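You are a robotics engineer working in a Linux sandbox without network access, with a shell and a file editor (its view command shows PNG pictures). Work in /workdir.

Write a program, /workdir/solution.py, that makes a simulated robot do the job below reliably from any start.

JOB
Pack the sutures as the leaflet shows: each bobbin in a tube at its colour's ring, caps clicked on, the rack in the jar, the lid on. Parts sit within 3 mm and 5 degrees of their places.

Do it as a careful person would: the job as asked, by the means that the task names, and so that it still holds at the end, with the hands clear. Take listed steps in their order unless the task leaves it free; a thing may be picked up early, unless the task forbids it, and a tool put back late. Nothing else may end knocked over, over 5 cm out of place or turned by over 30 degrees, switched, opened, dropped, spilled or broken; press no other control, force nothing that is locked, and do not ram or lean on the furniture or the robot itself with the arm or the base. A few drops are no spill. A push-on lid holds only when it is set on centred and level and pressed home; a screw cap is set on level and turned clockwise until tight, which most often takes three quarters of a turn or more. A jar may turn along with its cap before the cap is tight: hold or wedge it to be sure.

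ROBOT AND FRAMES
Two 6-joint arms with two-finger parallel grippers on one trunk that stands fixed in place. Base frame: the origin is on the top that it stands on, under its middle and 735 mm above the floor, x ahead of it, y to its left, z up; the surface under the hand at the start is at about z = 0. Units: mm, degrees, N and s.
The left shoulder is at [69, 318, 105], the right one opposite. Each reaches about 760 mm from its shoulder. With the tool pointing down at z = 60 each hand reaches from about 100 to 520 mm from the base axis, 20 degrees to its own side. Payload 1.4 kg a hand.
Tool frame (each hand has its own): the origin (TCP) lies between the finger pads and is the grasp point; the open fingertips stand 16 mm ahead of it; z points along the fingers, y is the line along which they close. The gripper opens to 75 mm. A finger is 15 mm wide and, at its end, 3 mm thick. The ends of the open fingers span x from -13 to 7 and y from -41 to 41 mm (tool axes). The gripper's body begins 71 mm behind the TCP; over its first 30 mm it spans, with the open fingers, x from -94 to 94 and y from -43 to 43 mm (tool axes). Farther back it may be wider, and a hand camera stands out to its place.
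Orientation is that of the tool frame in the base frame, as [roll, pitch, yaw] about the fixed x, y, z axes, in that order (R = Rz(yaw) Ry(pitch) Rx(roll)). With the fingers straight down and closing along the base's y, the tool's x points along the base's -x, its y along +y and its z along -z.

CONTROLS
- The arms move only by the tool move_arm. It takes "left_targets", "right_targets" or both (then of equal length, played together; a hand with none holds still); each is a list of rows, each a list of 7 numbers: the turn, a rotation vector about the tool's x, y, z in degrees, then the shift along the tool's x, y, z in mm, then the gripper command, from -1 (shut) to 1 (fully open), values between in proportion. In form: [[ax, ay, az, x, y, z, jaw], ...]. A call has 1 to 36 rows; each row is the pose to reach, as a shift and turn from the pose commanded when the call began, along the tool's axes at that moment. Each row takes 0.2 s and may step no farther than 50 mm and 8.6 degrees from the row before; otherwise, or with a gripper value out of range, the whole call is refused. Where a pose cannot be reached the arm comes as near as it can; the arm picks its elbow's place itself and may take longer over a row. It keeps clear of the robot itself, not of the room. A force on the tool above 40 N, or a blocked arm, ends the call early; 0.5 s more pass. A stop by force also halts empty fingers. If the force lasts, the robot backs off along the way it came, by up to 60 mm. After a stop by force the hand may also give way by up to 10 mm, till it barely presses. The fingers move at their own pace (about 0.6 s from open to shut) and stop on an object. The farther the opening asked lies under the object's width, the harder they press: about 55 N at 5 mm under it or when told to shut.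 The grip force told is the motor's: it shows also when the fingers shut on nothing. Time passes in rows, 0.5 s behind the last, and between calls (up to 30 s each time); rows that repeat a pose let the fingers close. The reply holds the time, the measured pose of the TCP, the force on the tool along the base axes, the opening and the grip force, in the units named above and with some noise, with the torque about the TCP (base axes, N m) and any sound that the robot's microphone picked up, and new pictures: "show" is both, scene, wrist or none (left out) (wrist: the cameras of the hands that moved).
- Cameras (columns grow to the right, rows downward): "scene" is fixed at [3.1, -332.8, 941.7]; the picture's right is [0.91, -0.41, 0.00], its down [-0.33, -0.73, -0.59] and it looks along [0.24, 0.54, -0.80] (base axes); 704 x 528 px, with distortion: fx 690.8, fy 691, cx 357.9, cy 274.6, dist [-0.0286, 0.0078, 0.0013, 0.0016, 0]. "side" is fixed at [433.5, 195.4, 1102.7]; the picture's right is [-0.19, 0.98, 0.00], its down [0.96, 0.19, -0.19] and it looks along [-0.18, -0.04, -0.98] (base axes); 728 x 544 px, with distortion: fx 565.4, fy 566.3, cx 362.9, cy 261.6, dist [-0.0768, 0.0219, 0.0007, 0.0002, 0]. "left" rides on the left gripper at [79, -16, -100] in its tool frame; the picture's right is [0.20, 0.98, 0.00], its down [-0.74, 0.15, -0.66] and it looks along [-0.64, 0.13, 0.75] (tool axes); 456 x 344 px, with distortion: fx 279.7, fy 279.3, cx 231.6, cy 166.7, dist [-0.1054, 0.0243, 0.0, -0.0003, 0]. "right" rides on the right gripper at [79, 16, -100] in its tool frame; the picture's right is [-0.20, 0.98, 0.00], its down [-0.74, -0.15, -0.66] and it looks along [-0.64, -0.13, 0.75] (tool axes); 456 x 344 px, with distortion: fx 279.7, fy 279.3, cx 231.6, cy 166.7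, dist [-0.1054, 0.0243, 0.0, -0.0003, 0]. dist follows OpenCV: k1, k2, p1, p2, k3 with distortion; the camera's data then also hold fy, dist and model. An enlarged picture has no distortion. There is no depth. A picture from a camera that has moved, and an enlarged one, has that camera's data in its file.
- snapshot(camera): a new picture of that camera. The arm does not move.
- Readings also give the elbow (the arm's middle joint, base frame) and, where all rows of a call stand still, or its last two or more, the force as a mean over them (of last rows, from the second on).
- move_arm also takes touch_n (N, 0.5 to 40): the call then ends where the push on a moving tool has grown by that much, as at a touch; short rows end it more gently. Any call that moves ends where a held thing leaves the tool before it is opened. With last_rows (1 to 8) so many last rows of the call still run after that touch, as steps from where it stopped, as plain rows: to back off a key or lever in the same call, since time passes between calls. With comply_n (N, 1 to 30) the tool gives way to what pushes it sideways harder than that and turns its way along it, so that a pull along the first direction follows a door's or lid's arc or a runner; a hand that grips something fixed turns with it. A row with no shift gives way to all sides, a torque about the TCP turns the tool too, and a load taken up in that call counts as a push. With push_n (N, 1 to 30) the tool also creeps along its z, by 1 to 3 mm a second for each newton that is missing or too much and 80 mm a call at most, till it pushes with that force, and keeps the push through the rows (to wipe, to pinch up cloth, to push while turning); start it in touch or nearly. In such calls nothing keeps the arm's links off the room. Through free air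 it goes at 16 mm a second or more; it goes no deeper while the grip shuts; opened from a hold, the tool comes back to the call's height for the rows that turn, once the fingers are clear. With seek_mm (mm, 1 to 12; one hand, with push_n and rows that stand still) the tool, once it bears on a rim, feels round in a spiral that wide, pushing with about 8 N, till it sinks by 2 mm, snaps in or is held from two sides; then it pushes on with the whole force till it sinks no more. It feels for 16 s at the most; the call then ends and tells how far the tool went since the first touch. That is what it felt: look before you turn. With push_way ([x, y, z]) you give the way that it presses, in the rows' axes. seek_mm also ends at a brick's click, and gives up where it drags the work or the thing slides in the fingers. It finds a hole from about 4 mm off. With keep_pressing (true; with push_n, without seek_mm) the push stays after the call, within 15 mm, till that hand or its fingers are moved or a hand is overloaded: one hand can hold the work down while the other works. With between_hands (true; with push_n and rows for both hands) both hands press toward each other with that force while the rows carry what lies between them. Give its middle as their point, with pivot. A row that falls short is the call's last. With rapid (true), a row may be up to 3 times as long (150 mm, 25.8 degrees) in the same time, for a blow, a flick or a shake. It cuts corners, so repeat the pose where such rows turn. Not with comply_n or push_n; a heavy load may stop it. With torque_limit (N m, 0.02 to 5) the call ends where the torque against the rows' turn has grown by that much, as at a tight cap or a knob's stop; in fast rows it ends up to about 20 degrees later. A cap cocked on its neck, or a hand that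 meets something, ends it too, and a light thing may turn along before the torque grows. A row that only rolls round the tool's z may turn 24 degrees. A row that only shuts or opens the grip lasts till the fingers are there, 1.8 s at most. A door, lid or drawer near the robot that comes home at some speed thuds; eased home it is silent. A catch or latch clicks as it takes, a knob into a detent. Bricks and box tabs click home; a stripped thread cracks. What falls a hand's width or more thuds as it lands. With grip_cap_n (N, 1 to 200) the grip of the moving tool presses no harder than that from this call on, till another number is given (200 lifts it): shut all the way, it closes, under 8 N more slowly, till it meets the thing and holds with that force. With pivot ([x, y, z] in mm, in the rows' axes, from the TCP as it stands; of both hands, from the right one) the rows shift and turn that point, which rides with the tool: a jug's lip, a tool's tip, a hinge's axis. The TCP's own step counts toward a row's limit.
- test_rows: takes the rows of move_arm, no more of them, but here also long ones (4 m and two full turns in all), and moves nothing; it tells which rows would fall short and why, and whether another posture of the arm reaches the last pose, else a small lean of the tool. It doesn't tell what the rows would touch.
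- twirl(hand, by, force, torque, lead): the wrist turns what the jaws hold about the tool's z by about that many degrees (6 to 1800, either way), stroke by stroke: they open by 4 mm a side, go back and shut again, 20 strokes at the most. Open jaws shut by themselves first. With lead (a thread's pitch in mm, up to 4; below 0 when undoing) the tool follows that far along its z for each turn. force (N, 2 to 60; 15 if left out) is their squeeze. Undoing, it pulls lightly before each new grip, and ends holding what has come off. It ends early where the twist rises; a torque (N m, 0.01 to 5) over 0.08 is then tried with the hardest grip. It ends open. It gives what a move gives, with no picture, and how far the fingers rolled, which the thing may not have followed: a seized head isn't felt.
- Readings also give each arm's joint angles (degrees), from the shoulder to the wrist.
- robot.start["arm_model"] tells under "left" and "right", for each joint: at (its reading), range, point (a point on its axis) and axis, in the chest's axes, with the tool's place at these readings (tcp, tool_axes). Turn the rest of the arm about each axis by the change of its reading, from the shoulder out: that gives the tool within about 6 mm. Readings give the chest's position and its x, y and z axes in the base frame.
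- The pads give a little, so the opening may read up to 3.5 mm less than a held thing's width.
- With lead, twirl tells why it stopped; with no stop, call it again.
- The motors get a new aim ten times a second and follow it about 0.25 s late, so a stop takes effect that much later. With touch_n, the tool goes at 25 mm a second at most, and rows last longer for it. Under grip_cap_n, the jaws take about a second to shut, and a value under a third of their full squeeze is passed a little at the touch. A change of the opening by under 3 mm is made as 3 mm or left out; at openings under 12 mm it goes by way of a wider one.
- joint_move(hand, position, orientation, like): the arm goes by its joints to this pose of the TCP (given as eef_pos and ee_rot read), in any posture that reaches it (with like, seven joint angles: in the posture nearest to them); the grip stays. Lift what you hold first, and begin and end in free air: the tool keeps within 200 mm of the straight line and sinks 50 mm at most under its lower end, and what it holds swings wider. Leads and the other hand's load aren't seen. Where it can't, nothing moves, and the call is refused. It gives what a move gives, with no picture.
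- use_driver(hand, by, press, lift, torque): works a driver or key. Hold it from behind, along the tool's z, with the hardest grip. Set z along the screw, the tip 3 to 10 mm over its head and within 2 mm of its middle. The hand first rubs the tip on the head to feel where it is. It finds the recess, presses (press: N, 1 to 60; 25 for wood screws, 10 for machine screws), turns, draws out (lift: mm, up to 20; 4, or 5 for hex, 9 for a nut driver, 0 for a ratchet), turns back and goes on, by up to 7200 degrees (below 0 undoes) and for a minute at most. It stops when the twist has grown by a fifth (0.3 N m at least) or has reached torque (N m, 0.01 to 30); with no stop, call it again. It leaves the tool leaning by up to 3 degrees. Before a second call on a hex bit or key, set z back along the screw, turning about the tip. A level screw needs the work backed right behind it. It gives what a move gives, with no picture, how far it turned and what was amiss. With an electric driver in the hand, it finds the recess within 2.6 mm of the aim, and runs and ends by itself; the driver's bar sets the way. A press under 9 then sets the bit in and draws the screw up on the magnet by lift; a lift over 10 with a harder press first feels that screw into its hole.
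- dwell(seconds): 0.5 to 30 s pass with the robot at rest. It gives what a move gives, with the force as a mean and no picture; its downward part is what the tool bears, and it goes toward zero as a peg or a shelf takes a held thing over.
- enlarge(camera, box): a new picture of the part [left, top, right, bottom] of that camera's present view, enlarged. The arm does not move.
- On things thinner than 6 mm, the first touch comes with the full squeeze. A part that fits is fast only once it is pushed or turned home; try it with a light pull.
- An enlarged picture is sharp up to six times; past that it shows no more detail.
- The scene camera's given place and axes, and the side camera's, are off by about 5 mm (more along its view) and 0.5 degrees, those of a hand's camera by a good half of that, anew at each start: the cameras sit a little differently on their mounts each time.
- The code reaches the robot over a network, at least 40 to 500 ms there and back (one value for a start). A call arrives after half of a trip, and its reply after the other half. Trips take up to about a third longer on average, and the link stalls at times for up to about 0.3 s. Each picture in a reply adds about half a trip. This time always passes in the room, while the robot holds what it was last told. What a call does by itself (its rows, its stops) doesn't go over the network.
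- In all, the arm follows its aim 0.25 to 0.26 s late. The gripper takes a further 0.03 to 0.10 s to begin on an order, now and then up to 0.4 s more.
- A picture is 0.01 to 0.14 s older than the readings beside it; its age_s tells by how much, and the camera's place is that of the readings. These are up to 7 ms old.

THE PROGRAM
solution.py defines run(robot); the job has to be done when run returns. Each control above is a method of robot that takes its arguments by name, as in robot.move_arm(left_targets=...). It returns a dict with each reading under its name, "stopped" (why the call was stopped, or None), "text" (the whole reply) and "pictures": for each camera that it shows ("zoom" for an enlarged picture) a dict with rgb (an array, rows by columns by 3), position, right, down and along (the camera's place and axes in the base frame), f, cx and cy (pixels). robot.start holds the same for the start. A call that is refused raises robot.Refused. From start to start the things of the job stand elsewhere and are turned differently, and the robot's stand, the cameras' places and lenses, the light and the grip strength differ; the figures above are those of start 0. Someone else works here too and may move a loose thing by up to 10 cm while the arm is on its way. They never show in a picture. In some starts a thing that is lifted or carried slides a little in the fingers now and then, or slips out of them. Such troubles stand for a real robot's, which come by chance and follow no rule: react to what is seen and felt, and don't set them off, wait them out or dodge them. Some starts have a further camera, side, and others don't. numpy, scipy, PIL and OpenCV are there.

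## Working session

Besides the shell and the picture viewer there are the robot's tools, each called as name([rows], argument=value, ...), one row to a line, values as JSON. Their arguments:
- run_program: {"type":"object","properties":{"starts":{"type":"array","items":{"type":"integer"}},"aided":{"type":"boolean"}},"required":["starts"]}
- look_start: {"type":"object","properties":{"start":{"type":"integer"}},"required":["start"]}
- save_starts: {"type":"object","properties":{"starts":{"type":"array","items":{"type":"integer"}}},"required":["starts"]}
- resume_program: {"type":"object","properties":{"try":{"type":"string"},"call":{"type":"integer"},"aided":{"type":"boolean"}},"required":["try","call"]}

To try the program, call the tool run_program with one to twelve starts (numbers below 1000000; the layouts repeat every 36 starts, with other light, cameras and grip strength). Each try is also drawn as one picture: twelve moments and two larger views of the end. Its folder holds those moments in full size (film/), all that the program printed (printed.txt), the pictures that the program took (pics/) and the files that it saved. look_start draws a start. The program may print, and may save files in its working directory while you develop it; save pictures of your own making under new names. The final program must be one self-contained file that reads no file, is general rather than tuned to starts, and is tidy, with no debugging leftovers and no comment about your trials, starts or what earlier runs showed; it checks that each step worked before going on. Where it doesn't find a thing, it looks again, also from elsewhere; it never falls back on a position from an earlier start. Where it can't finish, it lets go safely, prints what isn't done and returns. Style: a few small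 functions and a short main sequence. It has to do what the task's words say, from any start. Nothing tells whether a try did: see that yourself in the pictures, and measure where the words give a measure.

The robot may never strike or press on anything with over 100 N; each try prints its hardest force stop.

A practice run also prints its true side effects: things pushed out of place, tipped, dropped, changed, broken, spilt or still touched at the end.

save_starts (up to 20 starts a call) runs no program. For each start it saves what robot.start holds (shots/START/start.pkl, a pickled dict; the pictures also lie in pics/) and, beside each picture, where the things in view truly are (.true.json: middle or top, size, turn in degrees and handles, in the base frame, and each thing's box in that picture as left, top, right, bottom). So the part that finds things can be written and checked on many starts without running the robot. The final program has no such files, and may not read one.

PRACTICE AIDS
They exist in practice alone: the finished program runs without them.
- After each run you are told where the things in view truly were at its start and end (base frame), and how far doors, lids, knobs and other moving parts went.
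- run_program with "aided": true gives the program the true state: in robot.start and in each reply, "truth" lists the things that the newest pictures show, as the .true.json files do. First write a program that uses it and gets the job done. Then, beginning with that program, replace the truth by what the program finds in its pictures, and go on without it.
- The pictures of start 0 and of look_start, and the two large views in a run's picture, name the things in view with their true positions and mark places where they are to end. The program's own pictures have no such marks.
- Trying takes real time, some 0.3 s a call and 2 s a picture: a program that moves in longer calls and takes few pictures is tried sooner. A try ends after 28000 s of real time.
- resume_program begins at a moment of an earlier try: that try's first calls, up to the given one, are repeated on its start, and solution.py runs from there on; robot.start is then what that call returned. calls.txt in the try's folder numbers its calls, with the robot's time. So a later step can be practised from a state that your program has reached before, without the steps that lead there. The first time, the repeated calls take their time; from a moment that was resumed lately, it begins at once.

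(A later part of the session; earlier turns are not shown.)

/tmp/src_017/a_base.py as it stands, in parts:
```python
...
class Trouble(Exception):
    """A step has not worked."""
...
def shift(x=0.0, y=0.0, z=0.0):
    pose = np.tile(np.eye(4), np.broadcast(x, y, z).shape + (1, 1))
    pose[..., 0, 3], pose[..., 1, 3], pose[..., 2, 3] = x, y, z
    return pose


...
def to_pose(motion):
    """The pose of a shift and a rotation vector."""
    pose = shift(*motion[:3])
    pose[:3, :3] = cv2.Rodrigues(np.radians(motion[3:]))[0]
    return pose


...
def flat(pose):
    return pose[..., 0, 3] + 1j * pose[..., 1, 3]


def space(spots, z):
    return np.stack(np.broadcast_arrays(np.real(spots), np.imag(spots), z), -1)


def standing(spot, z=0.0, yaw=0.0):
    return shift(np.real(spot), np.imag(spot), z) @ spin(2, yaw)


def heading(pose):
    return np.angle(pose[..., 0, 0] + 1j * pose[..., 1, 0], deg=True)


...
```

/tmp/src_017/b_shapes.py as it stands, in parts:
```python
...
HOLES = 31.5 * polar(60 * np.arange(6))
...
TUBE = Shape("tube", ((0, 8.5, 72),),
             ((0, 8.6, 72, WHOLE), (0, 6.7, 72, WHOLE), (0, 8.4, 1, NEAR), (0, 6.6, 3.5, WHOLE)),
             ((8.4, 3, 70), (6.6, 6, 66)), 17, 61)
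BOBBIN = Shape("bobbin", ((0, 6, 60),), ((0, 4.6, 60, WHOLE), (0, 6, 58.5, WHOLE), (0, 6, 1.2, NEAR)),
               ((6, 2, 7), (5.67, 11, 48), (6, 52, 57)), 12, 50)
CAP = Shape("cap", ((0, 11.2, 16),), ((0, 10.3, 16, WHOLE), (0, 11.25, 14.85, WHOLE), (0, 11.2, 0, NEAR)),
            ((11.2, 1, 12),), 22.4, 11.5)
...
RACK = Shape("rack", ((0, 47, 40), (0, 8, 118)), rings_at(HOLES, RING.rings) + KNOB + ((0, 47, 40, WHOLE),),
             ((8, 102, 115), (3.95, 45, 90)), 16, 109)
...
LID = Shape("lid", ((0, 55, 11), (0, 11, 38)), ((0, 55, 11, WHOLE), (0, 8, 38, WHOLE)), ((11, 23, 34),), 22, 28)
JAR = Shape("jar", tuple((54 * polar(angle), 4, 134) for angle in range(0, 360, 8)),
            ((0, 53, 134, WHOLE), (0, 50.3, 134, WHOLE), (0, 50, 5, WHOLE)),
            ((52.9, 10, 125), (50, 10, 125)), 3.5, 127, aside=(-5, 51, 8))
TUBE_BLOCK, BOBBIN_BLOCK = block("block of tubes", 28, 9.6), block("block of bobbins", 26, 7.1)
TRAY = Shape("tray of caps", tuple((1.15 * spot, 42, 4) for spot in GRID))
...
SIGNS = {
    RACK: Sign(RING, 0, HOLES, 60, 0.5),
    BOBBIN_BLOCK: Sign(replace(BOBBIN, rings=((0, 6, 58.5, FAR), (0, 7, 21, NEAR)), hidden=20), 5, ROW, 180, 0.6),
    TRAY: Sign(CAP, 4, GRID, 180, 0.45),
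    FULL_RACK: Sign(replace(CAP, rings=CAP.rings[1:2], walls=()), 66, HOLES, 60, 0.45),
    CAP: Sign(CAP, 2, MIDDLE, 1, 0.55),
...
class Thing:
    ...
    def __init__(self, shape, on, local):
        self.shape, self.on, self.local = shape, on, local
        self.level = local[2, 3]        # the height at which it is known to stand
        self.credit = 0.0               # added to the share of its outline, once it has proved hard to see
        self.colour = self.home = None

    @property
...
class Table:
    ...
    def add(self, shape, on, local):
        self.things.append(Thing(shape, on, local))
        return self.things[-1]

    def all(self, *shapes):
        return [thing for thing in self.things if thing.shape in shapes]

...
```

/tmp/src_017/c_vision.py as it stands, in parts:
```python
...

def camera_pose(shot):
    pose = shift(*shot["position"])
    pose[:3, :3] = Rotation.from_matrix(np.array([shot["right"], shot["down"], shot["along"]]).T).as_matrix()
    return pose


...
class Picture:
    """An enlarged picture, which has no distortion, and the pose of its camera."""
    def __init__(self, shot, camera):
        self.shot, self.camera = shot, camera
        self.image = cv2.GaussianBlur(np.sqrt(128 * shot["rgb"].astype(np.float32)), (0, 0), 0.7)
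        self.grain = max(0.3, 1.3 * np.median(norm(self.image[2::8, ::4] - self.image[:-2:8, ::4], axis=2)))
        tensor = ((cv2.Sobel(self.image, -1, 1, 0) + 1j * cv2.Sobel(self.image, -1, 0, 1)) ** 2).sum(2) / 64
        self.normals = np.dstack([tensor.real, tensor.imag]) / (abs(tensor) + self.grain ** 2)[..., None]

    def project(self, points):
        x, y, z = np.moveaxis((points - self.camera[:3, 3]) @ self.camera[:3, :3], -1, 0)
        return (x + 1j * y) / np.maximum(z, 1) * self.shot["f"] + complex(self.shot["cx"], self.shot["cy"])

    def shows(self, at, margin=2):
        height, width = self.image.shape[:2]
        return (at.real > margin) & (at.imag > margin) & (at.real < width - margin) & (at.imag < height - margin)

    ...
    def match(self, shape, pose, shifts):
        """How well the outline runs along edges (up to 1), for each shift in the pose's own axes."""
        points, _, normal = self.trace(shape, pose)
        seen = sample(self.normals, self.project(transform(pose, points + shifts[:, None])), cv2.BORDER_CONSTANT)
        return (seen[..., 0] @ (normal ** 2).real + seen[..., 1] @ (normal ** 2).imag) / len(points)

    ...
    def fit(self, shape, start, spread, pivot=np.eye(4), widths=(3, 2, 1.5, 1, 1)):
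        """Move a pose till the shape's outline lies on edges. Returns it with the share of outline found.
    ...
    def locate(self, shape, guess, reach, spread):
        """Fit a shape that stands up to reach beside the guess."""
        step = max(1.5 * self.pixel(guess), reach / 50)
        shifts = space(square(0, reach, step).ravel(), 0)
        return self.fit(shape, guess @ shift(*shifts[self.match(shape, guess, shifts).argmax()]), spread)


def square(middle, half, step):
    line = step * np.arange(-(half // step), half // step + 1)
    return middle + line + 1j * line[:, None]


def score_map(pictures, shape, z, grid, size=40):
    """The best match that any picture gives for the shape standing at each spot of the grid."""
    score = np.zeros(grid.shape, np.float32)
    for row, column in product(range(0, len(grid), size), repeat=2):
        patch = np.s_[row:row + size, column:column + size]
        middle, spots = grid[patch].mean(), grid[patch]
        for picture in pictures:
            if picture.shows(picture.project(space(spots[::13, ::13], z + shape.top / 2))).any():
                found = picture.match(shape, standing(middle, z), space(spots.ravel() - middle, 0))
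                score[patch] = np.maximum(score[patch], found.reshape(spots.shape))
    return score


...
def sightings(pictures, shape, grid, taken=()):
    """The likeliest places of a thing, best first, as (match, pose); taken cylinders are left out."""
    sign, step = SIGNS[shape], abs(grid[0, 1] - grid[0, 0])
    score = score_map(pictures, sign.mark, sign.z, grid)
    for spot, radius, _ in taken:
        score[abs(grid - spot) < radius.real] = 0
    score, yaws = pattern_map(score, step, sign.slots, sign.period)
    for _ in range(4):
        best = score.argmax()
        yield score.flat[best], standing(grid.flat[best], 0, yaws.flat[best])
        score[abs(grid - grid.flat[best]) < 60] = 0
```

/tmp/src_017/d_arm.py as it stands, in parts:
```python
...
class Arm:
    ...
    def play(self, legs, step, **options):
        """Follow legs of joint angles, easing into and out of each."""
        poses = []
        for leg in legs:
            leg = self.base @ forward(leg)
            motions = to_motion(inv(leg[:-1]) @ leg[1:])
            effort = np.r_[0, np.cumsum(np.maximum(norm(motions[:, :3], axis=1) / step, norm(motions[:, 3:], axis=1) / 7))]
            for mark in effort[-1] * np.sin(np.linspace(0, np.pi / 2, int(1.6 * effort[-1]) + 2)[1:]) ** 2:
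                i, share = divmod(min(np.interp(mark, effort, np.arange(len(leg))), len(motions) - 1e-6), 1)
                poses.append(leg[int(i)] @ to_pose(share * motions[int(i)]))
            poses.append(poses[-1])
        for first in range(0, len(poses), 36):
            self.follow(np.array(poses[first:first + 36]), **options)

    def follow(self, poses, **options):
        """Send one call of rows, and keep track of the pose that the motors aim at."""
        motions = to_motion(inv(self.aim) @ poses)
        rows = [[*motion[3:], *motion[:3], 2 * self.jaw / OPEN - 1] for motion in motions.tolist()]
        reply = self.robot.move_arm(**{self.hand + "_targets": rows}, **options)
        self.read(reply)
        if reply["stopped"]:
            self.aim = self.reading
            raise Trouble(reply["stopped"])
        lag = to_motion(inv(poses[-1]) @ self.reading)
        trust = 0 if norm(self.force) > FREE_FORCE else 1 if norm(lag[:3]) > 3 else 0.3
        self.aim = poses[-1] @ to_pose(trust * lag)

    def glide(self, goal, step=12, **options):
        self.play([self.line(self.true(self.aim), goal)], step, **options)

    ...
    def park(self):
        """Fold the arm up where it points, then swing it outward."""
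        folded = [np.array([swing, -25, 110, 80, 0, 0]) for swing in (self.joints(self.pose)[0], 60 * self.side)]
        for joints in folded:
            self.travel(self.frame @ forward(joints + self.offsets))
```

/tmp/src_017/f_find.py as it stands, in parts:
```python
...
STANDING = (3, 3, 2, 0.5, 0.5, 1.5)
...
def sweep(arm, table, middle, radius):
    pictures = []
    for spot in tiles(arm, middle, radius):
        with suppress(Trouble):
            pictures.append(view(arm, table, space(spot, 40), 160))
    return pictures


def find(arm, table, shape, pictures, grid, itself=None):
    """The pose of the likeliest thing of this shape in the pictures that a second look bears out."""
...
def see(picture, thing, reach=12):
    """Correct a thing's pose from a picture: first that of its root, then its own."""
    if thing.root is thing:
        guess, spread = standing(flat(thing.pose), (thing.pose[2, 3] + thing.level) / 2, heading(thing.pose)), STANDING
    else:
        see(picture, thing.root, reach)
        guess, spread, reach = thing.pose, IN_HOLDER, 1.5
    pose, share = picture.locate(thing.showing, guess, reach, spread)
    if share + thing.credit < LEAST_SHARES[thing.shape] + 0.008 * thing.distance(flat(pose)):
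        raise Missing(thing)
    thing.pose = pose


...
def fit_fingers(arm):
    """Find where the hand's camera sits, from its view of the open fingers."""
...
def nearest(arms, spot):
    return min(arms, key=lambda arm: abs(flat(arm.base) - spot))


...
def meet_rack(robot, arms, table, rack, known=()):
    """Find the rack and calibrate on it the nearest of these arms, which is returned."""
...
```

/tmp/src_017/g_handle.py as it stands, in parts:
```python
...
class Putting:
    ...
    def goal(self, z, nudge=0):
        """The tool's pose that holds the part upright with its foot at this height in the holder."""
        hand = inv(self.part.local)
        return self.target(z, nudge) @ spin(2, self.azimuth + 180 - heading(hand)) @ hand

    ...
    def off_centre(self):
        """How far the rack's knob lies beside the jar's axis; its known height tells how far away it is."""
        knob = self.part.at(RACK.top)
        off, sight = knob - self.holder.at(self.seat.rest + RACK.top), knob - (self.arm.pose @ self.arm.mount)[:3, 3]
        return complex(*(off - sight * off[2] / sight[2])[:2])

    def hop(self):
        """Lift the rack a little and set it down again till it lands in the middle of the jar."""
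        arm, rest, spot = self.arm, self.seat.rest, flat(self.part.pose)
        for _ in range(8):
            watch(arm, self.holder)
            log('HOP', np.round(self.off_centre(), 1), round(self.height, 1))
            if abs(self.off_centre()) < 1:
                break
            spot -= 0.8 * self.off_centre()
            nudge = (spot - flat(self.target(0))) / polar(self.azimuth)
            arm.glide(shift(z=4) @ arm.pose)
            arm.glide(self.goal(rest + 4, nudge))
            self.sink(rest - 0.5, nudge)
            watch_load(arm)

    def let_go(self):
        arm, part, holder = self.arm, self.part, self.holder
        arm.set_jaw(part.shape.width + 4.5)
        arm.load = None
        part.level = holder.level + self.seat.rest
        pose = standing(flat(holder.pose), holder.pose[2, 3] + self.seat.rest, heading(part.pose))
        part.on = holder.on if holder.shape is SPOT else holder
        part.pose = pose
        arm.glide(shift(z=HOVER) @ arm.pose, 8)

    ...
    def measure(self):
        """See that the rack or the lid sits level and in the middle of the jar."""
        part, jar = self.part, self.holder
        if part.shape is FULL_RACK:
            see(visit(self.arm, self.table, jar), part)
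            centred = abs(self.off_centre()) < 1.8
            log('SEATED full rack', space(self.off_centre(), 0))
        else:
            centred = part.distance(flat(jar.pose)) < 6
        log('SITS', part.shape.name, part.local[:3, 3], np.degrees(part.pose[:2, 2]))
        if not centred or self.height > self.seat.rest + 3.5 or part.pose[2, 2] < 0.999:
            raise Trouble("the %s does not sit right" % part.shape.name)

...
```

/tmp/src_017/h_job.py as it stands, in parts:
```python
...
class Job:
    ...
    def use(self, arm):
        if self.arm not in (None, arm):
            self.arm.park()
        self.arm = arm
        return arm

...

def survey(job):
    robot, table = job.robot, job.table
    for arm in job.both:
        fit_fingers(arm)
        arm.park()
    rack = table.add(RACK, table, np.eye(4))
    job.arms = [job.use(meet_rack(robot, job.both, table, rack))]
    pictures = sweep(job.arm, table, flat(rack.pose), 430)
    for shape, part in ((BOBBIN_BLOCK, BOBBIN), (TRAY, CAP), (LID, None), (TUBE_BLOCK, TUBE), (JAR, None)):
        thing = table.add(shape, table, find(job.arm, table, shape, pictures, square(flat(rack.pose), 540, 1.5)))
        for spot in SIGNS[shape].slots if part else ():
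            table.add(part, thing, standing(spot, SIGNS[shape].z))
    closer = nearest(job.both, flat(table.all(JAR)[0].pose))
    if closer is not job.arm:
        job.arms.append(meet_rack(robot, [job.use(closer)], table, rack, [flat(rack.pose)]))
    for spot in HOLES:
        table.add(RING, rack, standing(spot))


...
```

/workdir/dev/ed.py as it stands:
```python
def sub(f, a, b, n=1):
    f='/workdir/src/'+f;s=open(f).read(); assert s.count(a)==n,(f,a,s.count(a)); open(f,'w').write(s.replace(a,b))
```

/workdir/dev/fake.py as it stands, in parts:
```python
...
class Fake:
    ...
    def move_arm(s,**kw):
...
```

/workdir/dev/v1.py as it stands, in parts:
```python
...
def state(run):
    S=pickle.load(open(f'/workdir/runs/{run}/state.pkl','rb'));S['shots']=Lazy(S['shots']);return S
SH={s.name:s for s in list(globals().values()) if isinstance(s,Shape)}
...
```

```bash
cd /workdir/dev && python - <<'EOF'
from ed import sub
c='c_vision.py'
sub(c,'(abs(tensor) + self.grain ** 2)','(abs(tensor) + self.grain ** 2 / 3)')
sub(c,'''        return self.fit(shape, guess @ shift(*shifts[self.match(shape, guess, shifts).argmax()]), spread)''',
'''        matches = self.match(shape, guess, shifts) - DOUBT * norm(shifts, axis=1)
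        return self.fit(shape, guess @ shift(*shifts[matches.argmax()]), spread)''')
sub(c,'''def camera_pose(shot):''','''DOUBT = 0.008   # the share of its outline that makes up for finding a thing 1 mm from where it was


def camera_pose(shot):''')
sub('f_find.py','+ 0.008 * thing.distance','+ DOUBT * thing.distance')
sub(c,'''def score_map(pictures, shape, z, grid, size=40):
    """The best match that any picture gives for the shape standing at each spot of the grid."""
    score = np.zeros(grid.shape, np.float32)
    for row, column in product(range(0, len(grid), size), repeat=2):
        patch = np.s_[row:row + size, column:column + size]
        middle, spots = grid[patch].mean(), grid[patch]
        for picture in pictures:
            if picture.shows(picture.project(space(spots[::13, ::13], z + shape.top / 2))).any():
                found = picture.match(shape, standing(middle, z), space(spots.ravel() - middle, 0))
                score[patch] = np.maximum(score[patch], found.reshape(spots.shape))
    return score
''','''def score_map(picture, shape, z, grid, size=40):
    """The match for the shape standing at each spot of the grid."""
    score = np.zeros(grid.shape, np.float32)
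    for row, column in product(range(0, len(grid), size), repeat=2):
        patch = np.s_[row:row + size, column:column + size]
        middle, spots = grid[patch].mean(), grid[patch]
        if picture.shows(picture.project(space(spots[::13, ::13], z + shape.top / 2))).any():
            score[patch] = picture.match(shape, standing(middle, z), space(spots.ravel() - middle, 0)).reshape(spots.shape)
    return score
''')
sub(c,'''    score = score_map(pictures, sign.mark, sign.z, grid)
''','''    scores = [np.zeros(grid.shape, np.float32)] + [score_map(picture, sign.mark, sign.z, grid) for picture in pictures]
    if shape is JAR and len(pictures) > 1:      # the glass is so faint that two pictures have to agree
        score = np.sort(maximum_filter(scores, (1, 5, 5)), axis=0)[-2:].mean(0)
    else:
        score = np.max(scores, axis=0)
''')
d='d_arm.py'
sub(d,'''            for mark in effort[-1] * np.sin(np.linspace(0, np.pi / 2, int(1.6 * effort[-1]) + 2)[1:]) ** 2:
                i, share = divmod(min(np.interp(mark, effort, np.arange(len(leg))), len(motions) - 1e-6), 1)
                poses.append(leg[int(i)] @ to_pose(share * motions[int(i)]))
            poses.append(poses[-1])
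        for first in range(0, len(poses), 36):
            self.follow(np.array(poses[first:first + 36]), **options)
''','''            starts, length = np.linspace(0, effort[-1], int(effort[-1] / 21) + 1, endpoint=False, retstep=True)
            eased = length * np.r_[np.sin(np.linspace(0, np.pi / 2, int(1.6 * length) + 2)[1:]) ** 2, 1]
            for start in starts:
                if len(poses) + len(eased) > 36:
                    self.follow(np.array(poses), **options)
                    poses = []
                places = np.minimum(np.interp(start + eased, effort, np.arange(len(leg))), len(motions) - 1e-6)
                poses += [leg[int(place)] @ to_pose(place % 1 * motions[int(place)]) for place in places]
        self.follow(np.array(poses), **options)
''')
sub(d,'''"""Follow legs of joint angles, easing into and out of each."""''','''"""Follow legs of joint angles, in eased runs that each fit into a call and end at rest."""''')
sub(d,'''        reply = self.robot.move_arm(**{self.hand + "_targets": rows}, **options)
''','''        try:
            reply = self.robot.move_arm(**{self.hand + "_targets": rows}, **options)
        except self.robot.Refused as refusal:
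            raise Trouble(refusal) from refusal
''')
g='g_handle.py'
sub(g,'''            arm.glide(shift(z=4) @ arm.pose)
            arm.glide(self.goal(rest + 4, nudge))
''','''            arm.glide(shift(z=12) @ arm.pose, 6)
            arm.glide(self.goal(rest + 10, nudge))
''')
sub(g,'centred = abs(self.off_centre()) < 1.8','centred = abs(self.off_centre()) < min(1.5 + 0.2 * part.puts, 2.6)')
sub(g,'''        part.level = holder.level + self.seat.rest
''','''        part.level, part.puts = holder.level + self.seat.rest, part.puts + 1
''')
sub('b_shapes.py','''        self.colour = self.home = None
''','''        self.puts = 0                   # how often it has been set down
        self.colour = self.home = None
''')
h='h_job.py'
sub(h,'''def survey(job):
    robot, table = job.robot, job.table
    for arm in job.both:
        fit_fingers(arm)
        arm.park()
    rack = table.add(RACK, table, np.eye(4))
    job.arms = [job.use(meet_rack(robot, job.both, table, rack))]
    pictures = sweep(job.arm, table, flat(rack.pose), 430)
    for shape, part in ((BOBBIN_BLOCK, BOBBIN), (TRAY, CAP), (LID, None), (TUBE_BLOCK, TUBE), (JAR, None)):
        thing = table.add(shape, table, find(job.arm, table, shape, pictures, square(flat(rack.pose), 540, 1.5)))
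        for spot in SIGNS[shape].slots if part else ():
            table.add(part, thing, standing(spot, SIGNS[shape].z))
    closer = nearest(job.both, flat(table.all(JAR)[0].pose))
    if closer is not job.arm:
        job.arms.append(meet_rack(robot, [job.use(closer)], table, rack, [flat(rack.pose)]))
    for spot in HOLES:
''','''CONTENTS = {BOBBIN_BLOCK: BOBBIN, TRAY: CAP, LID: None, TUBE_BLOCK: TUBE, JAR: None}


def enlist(job, arm, rack):
    """Bring out an arm, and calibrate it unless that is done."""
    job.use(arm)
    if arm not in job.arms:
        job.arms.append(meet_rack(job.robot, [arm], job.table, rack, [flat(rack.pose)]))


def look_around(arm, table, middle):
    """Add to the table what is still unknown and this arm can find. Returns the shapes that it cannot."""
    pictures = sweep(arm, table, middle, 430)
    for shape, part in CONTENTS.items():
        if not table.all(shape):
            with suppress(Trouble):
                thing = table.add(shape, table, find(arm, table, shape, pictures, square(middle, 540, 1.5)))
                for spot in SIGNS[shape].slots if part else ():
                    table.add(part, thing, standing(spot, SIGNS[shape].z))
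    return [shape for shape in CONTENTS if not table.all(shape)]


def survey(job):
    table = job.table
    for arm in job.both:
        fit_fingers(arm)
        arm.park()
    rack = table.add(RACK, table, np.eye(4))
    job.arms = [meet_rack(job.robot, job.both, table, rack)]
    for arm in job.arms + job.both[::-job.arms[0].side]:
        enlist(job, arm, rack)
        unseen = look_around(arm, table, flat(rack.pose))
        if not unseen:
            break
    else:
        raise Trouble("the %s is not to be seen" % unseen[0].name)
    enlist(job, nearest(job.both, flat(table.all(JAR)[0].pose)), rack)
    for spot in HOLES:
''')
EOF
cd ..; ./build.sh dev/debug.py; cd dev; cat > w6.py <<'EOF'
from v1 import *
S=state('017_start15')
for i in (411,419,425,758,767,776):
    f=[f for f in S['fits'] if f['id']==i][0];P=Picture(S['shots'][i],f['camera']);sh=SH[f['name']]
    prev=[g for g in S['fits'] if g['name']==f['name'] and g['id']<i and g['share']>.55][-1]
    guess=standing(flat(prev['pose']),0,heading(prev['pose']));p,s=P.locate(sh,guess,12 if i<700 else 25,STANDING)
    print(i,f['name'],'old',f['pose'][:3,3],round(f['share'],2),'new',p[:3,3],round(s,2),'prev',prev['pose'][:3,3])
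EOF
python w6.py;  (timeout 550 python fake.py 5 12 &  timeout 550 python fake.py 30 14; wait)
```

```text
1479 solution.py
411 block of bobbins old [190.23 426.31   0.67] 0.56 new [190.25 426.29   0.67] 0.58 prev [190.03 428.08   1.32]
419 block of bobbins old [193.39 438.69   1.24] 0.49 new [189.28 423.61   0.97] 0.55 prev [189.84 427.31   1.  ]
425 block of bobbins old [194.07 443.6    1.25] 0.5 new [189.5  425.89   0.79] 0.59 prev [189.12 426.07   0.8 ]
758 jar old [ 412.82 -205.78    0.89] 0.33 new [ 403.5  -195.18    3.92] 0.58 prev [ 401.88 -194.06   -0.81]
767 jar old [ 415.6  -203.63    0.19] 0.32 new [ 403.23 -194.31    4.07] 0.61 prev [ 401.25 -192.89   -0.62]
776 jar old [ 413.94 -203.31    0.52] 0.32 new [ 403.58 -194.37    4.11] 0.62 prev [ 400.83 -193.39   -0.6 ]
30  282 17 s ['right jar to spot cost 1.4 tilt 40', 'right full rack to jar cost 0.99 tilt 40', 'the full rack does not sit right', 'right full rack to jar cost 3.81 tilt 25', 'right lid to jar cost 0.09 tilt 30'] []
5  272 23 s ['right full rack to jar cost 0.3 tilt 30', 'the full rack does not sit right', 'right full rack to jar cost 1.63 tilt 5', 'right lid to jar cost 0.03 tilt 25'] []
14  298 19 s ['right rack to spot cost 1.55 tilt 25', 'right jar to spot cost 2.28 tilt 60', 'right full rack to jar cost 0.24 tilt 30', 'the full rack does not sit right', 'right full rack to jar cost 1.37 tilt 5', 'right lid to jar cost 0.02 tilt 20'] []
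12  273 18 s ['right full rack to jar cost 0.8 tilt 35', 'the full rack does not sit right', 'right full rack to jar cost 3.25 tilt 20', 'right lid to jar cost 0.07 tilt 25'] []
```

```bash
cd /workdir; ls; wc -l src/*.py solution.py; cat build.sh
```

```text
build.sh
dev
pics
runs
shots
solution.py
src
start0
view
   150 src/a_base.py
   189 src/b_shapes.py
   139 src/c_vision.py
   156 src/d_arm.py
    34 src/e_plan.py
   207 src/f_find.py
   347 src/g_handle.py
   195 src/h_job.py
  1479 solution.py
  2896 total
#!/bin/bash
# usage: build.sh [extra files appended after the program]
cd /workdir; cat src/[a-z]_*.py "$@" > solution.py; python -c "import ast;ast.parse(open('/workdir/solution.py').read())"; wc -l solution.py
```

```bash
cd /workdir; cat src/a_base.py src/b_shapes.py
```

```text
"""Packs the sutures: tubes into the rack, bobbins by ring colour, caps on, rack into the jar, lid on.

Lengths are in mm and angles in degrees. Poses are 4 x 4 matrices; points of the table plane and of
pictures are complex numbers.
"""
from contextlib import suppress
from dataclasses import dataclass, replace
from itertools import chain, product
from operator import attrgetter, itemgetter

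import cv2
import numpy as np
from numpy.linalg import inv, norm
from scipy.ndimage import maximum_filter
from scipy.optimize import least_squares, linear_sum_assignment
from scipy.spatial import Delaunay
from scipy.spatial.transform import Rotation


class Trouble(Exception):
    """A step has not worked."""


class NoView(Trouble):
    """A hand's camera cannot be brought to see a spot."""


class Missing(Trouble):
    """A thing is not where it was last seen."""

    def __init__(self, thing):
        super().__init__("the %s is not where it was" % thing.shape.name)
        self.thing = thing


# ---------------------------------------------------------------- geometry

def shift(x=0.0, y=0.0, z=0.0):
    pose = np.tile(np.eye(4), np.broadcast(x, y, z).shape + (1, 1))
    pose[..., 0, 3], pose[..., 1, 3], pose[..., 2, 3] = x, y, z
    return pose


def spin(axis, angle):
    i, j = (axis + 1) % 3, (axis + 2) % 3
    pose = np.tile(np.eye(4), np.shape(angle) + (1, 1))
    pose[..., i, i] = pose[..., j, j] = np.cos(np.radians(angle))
    pose[..., j, i] = np.sin(np.radians(angle))
    pose[..., i, j] = -pose[..., j, i]
    return pose


def to_pose(motion):
    """The pose of a shift and a rotation vector."""
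    pose = shift(*motion[:3])
    pose[:3, :3] = cv2.Rodrigues(np.radians(motion[3:]))[0]
    return pose


def to_motion(pose):
    return np.concatenate([pose[..., :3, 3], Rotation.from_matrix(pose[..., :3, :3]).as_rotvec(degrees=True)], -1)


def displaced(pose, motion):
    """The pose shifted, and turned about its own origin, in the outer frame's axes."""
    origin = shift(*pose[:3, 3])
    return origin @ to_pose(motion) @ inv(origin) @ pose


def transform(pose, points):
    return points @ np.swapaxes(pose[..., :3, :3], -1, -2) + pose[..., None, :3, 3]


def polar(angle):
    return np.exp(1j * np.radians(angle))


def flat(pose):
    return pose[..., 0, 3] + 1j * pose[..., 1, 3]


def space(spots, z):
    return np.stack(np.broadcast_arrays(np.real(spots), np.imag(spots), z), -1)


def standing(spot, z=0.0, yaw=0.0):
    return shift(np.real(spot), np.imag(spot), z) @ spin(2, yaw)


def heading(pose):
    return np.angle(pose[..., 0, 0] + 1j * pose[..., 1, 0], deg=True)


def leaning(azimuth, tilt):
    """A hand whose fingers point down and lean toward the azimuth, with its camera behind them."""
    return spin(2, azimuth) @ spin(1, 180 - np.asarray(tilt))


# ---------------------------------------------------------------- the arm's links

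LINKS = ((2, (20, 0, 0)), (1, (0, 0, 264)), (1, (-60, 0, 245)), (1, (0, 0, 74)), (0, (0, 0, 0)), (2, (44, 0, 166.3)))
LOWEST = np.array([-140, -85, 24, -88, -88, -118])
HIGHEST = np.array([140, 115, 170, 88, 88, 118])
HOME = np.array([0, 25, 80, 75, 0, 0])


def forward(joints):
    pose = np.eye(4)
    for (axis, link), angle in zip(LINKS, np.moveaxis(joints, -1, 0)):
        pose = pose @ spin(axis, angle) @ shift(*link)
    return pose


def inverse(pose, stretch=516):
    """The joint angles for a tool pose, which is drawn in level where it lies beyond the arm's stretch."""
    wrist = pose[..., :3, 3] - pose[..., :3, :3] @ LINKS[5][1]
    swing = np.degrees(np.arctan2(wrist[..., 1], wrist[..., 0]))
    hand = spin(2, -swing) @ pose
    pitch = np.arctan2(-hand[..., 0, 2], -hand[..., 2, 2]) + np.pi
    line = wrist[..., 2] + 1j * (np.hypot(wrist[..., 0], wrist[..., 1]) - 20) - 74 * np.exp(1j * pitch)
    line = line.real + 1j * np.minimum(line.imag, np.sqrt(np.maximum(stretch ** 2 - line.real ** 2, 0)))
    upper, fore = 264, 245 - 60j
    bend = np.arccos(np.clip((abs(line) ** 2 - upper ** 2 - abs(fore) ** 2) / (2 * upper * abs(fore)), -1, 1))
    shoulder = np.angle(line / (upper + abs(fore) * np.exp(1j * bend)))
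    elbow = bend - np.angle(fore)
    return np.degrees(np.stack([np.radians(swing), shoulder, elbow, pitch - shoulder - elbow,
                                np.arcsin(np.clip(-hand[..., 1, 2], -1, 1)),
                                np.arctan2(hand[..., 1, 0], hand[..., 1, 1])], -1))


def hand_spheres(opening):
    """Spheres (x, y, z, radius) in the tool frame that outline the fingers, the hand and its camera."""
    z = np.r_[16:-56:-4.0]
    back = np.interp(-z, [-16, 40, 53], [-5, -55, -88])
    thickness = np.interp(-z, [-16, 10, 50], [3, 7, 27])
    fingers = [np.c_[x + 0 * z, side * (opening / 2 + out) + 0 * z, z, 0 * z]
               for x in np.linspace(7, back, 5) for side in (1, -1) for out in (0, thickness)]
    body = [(x, y, -82, 22) for x in (0, -38, -75) for y in (-30, 30)] + [(-44, 0, z, 42) for z in (-120, -170)]
    return np.vstack(fingers + body + [(20, 0, -115, 16), (50, 0, -112, 20), (82, 8, -104, 24), (82, -8, -104, 24)])


def clearance(points, radii, posts):
    """How far groups of spheres stay from upright cylinders (spot, radius, top)."""
    spots, heights = points[..., 0] + 1j * points[..., 1], points[..., 2]
    least = np.full(spots.shape, 1e3)
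    for spot, radius, top in posts:
        least = np.minimum(least, np.maximum(abs(spots - spot) - radius.real, heights - top.real))
    return (least - radii).min(-1)


# ---------------------------------------------------------------- the things

WHOLE, NEAR, FAR = (-180, 180), (-80, 80), (100, 260)
HOLES = 31.5 * polar(60 * np.arange(6))
ROW = 40 * (np.arange(6) - 2.5) + 0j
GRID = 52 * np.add.outer([-1, 0, 1], [-0.5j, 0.5j]).ravel()


@dataclass(frozen=True, eq=False)
class Shape:
    """A thing's form, described from the middle of its foot."""
    name: str
    posts: tuple            # upright cylinders (spot, radius, top) that hold all of it
    rings: tuple = ()       # circular edges: (spot, radius, height, arc as seen from the camera)
    walls: tuple = ()       # round walls: (radius, from height, to height)
    width: float = 0.0      # between the fingers
    grip: float = 0.0       # height at which it is pinched
    lines: tuple = ()       # straight edges: (from, to, number of points)
    hidden: float = 0.0     # height up to which a holder hides it
    hides: float = -np.inf  # height up to which it hides what it holds
    aside: tuple = (0, 0, 0)    # of the pinch from its axis, along the tool's axes

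    @property
    def top(self):
        return max([top for _, _, top in self.posts] + [z for _, _, z, _ in self.rings])

    @property
    def span(self):
        return max(abs(spot) + radius for spot, radius, _ in self.posts)

    def outline(self, eye):
        """Points on the edges that an eye at this place sees, and the edges' directions."""
        view = complex(eye[0], eye[1])
        points, directions = [], []
        for spot, radius, z, (first, last) in self.rings:
            count = int(np.clip(radius * 4, 24, 90) * (last - first) / 360)
            around = polar(np.angle(view - spot, deg=True) + np.linspace(first, last, count))
            points.append(space(spot + radius * around, z))
            directions.append(space(1j * around, 0))
        for radius, low, high in self.walls:
            z = np.linspace(low, high, int(np.clip((high - low) / 1.5, 4, 30)))
            z = z[z > self.hidden]
            for side in (1, -1):
                angle = np.angle(view) + side * np.arccos(min(1, radius / abs(view)))
                points.append(space(radius * np.exp(1j * angle), z))
                directions.append(space(0 * z, 1))
        for first, last, count in self.lines:
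            points.append(np.linspace(first, last, count))
            directions.append(np.tile(np.subtract(last, first) / norm(np.subtract(last, first)), (count, 1)))
        points, directions = np.vstack(points), np.vstack(directions)
        return points[points[:, 2] >= self.hidden], directions[points[:, 2] >= self.hidden]


def rings_at(spots, rings):
    return tuple((spot, *ring[1:]) for spot in spots for ring in rings)


def block(name, top, bore):
    return Shape(name, tuple((spot, 31, top) for spot in ROW), rings_at(ROW, [(0, bore, top, WHOLE)]), hides=top,
                 lines=[((-118, side, top), (118, side, top), 60) for side in (-22.5, 22.5)]
                 + [((end, -20, top), (end, 20, top), 12) for end in (-120, 120)])


TUBE = Shape("tube", ((0, 8.5, 72),),
             ((0, 8.6, 72, WHOLE), (0, 6.7, 72, WHOLE), (0, 8.4, 1, NEAR), (0, 6.6, 3.5, WHOLE)),
             ((8.4, 3, 70), (6.6, 6, 66)), 17, 61)
BOBBIN = Shape("bobbin", ((0, 6, 60),), ((0, 4.6, 60, WHOLE), (0, 6, 58.5, WHOLE), (0, 6, 1.2, NEAR)),
               ((6, 2, 7), (5.67, 11, 48), (6, 52, 57)), 12, 50)
CAP = Shape("cap", ((0, 11.2, 16),), ((0, 10.3, 16, WHOLE), (0, 11.25, 14.85, WHOLE), (0, 11.2, 0, NEAR)),
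            ((11.2, 1, 12),), 22.4, 11.5)
RING = Shape("ring", (), ((0, 14.55, 40, WHOLE), (0, 10.4, 40, WHOLE)), hides=40)
KNOB = ((0, 6, 118, WHOLE), (0, 8, 115.9, WHOLE), (0, 8, 100, NEAR))
RACK = Shape("rack", ((0, 47, 40), (0, 8, 118)), rings_at(HOLES, RING.rings) + KNOB + ((0, 47, 40, WHOLE),),
             ((8, 102, 115), (3.95, 45, 90)), 16, 109)
FULL_RACK = replace(RACK, name="full rack", walls=((8, 102, 115), (3.95, 80, 96)),
                    rings=rings_at(HOLES, [(0, 10.3, 82, WHOLE), (0, 14.55, 40, NEAR)]) + 2 * KNOB + ((0, 47, 40, NEAR),))
LID = Shape("lid", ((0, 55, 11), (0, 11, 38)), ((0, 55, 11, WHOLE), (0, 8, 38, WHOLE)), ((11, 23, 34),), 22, 28)
JAR = Shape("jar", tuple((54 * polar(angle), 4, 134) for angle in range(0, 360, 8)),
            ((0, 53, 134, WHOLE), (0, 50.3, 134, WHOLE), (0, 50, 5, WHOLE)),
            ((52.9, 10, 125), (50, 10, 125)), 3.5, 127, aside=(-5, 51, 8))
TUBE_BLOCK, BOBBIN_BLOCK = block("block of tubes", 28, 9.6), block("block of bobbins", 26, 7.1)
TRAY = Shape("tray of caps", tuple((1.15 * spot, 42, 4) for spot in GRID))
SPOT = Shape("spot", ())
FINGERS = Shape("open fingers", (), hidden=-np.inf, lines=[
    (np.multiply(first, [1, side, 1]), np.multiply(last, [1, side, 1]), count) for side in (1, -1)
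    for first, last, count in (((6.2, 40.67, 13), (6.2, 43.7, -4), 12), ((6.35, 44.45, -10), (6.3, 49.25, -22), 10),
                               ((-8, 37.2, 11.5), (-28.3, 38, -11), 14), ((6.9, 38.5, 14.4), (6.9, 39.7, 14.4), 3))])

# The share of its outline that shows a thing to be where it is looked for.
LEAST_SHARES = {TUBE: 0.3, BOBBIN: 0.35, CAP: 0.42, RACK: 0.34, FULL_RACK: 0.34, LID: 0.45, JAR: 0.28,
                TUBE_BLOCK: 0.45, BOBBIN_BLOCK: 0.38}


@dataclass(frozen=True)
class Sign:
    """How a thing is known from afar: by a mark in each of its slots."""
    mark: Shape
    z: float
    slots: np.ndarray
    period: float           # of its symmetry
    least: float            # match that shows it to be there


MIDDLE = np.zeros(1)
SIGNS = {
    RACK: Sign(RING, 0, HOLES, 60, 0.5),
    BOBBIN_BLOCK: Sign(replace(BOBBIN, rings=((0, 6, 58.5, FAR), (0, 7, 21, NEAR)), hidden=20), 5, ROW, 180, 0.6),
    TRAY: Sign(CAP, 4, GRID, 180, 0.45),
    FULL_RACK: Sign(replace(CAP, rings=CAP.rings[1:2], walls=()), 66, HOLES, 60, 0.45),
    CAP: Sign(CAP, 2, MIDDLE, 1, 0.55),
    LID: Sign(LID, 0, MIDDLE, 1, 0.5),
    TUBE_BLOCK: Sign(replace(TUBE, rings=((0, 8.5, 72, WHOLE), (0, 9.6, 23, WHOLE)), walls=((8.4, 35, 70),)), 5, ROW, 180, 0.45),
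    JAR: Sign(JAR, 0, MIDDLE, 1, 0.35),
}


class Thing:
    """A shape at a place. It moves with what it is on: the table, another thing or a hand."""

    def __init__(self, shape, on, local):
        self.shape, self.on, self.local = shape, on, local
        self.level = local[2, 3]        # the height at which it is known to stand
        self.credit = 0.0               # added to the share of its outline, once it has proved hard to see
        self.puts = 0                   # how often it has been set down
        self.colour = self.home = None

    @property
    def pose(self):
        return self.on.pose @ self.local

    @pose.setter
    def pose(self, pose):
        self.local = inv(self.on.pose) @ pose

    @property
    def holders(self):
        """What it is on, and what that is on, down to the table or the hand."""
        return [self.on] + self.on.holders if isinstance(self.on, Thing) else []

    @property
    def root(self):
        """The loose thing that it is a part of."""
        return self.on.root if self.holders and self.on.shape not in (TRAY, JAR) else self

    @property
    def showing(self):
        """Its shape without what its holders hide."""
        sunk = [holder.shape.hides - (inv(holder.pose) @ self.pose)[2, 3] for holder in self.holders]
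        return replace(self.shape, hidden=max([0, *sunk]))

    def at(self, z):
        return (self.pose @ shift(z=z))[:3, 3]

    def distance(self, spots):
        return abs(flat(self.pose) - spots)

    def leave_for(self, arm):
        self.home = Thing(SPOT, self.on, self.local)
        self.home.level = self.level
        self.local, self.on = inv(arm.pose) @ self.pose, arm

    def go_home(self):
        self.on, self.local, self.level = self.home.on, self.home.local, self.home.level


class Table:
    """All that is known to stand on the table."""
    pose = np.eye(4)

    def __init__(self):
        self.things = []

    def add(self, shape, on, local):
        self.things.append(Thing(shape, on, local))
        return self.things[-1]

    def all(self, *shapes):
        return [thing for thing in self.things if thing.shape in shapes]

    def posts(self, without=None):
        posts = [(0, 1e4, 0), (0, 60, 900)]     # the table top and the robot's trunk
        for thing in self.things:
            if without not in (thing, *thing.holders):
                pose = thing.pose
                posts += [(flat(pose @ standing(spot)), radius, pose[2, 3] + top)
                          for spot, radius, top in thing.shape.posts]
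        return np.array(posts)
```

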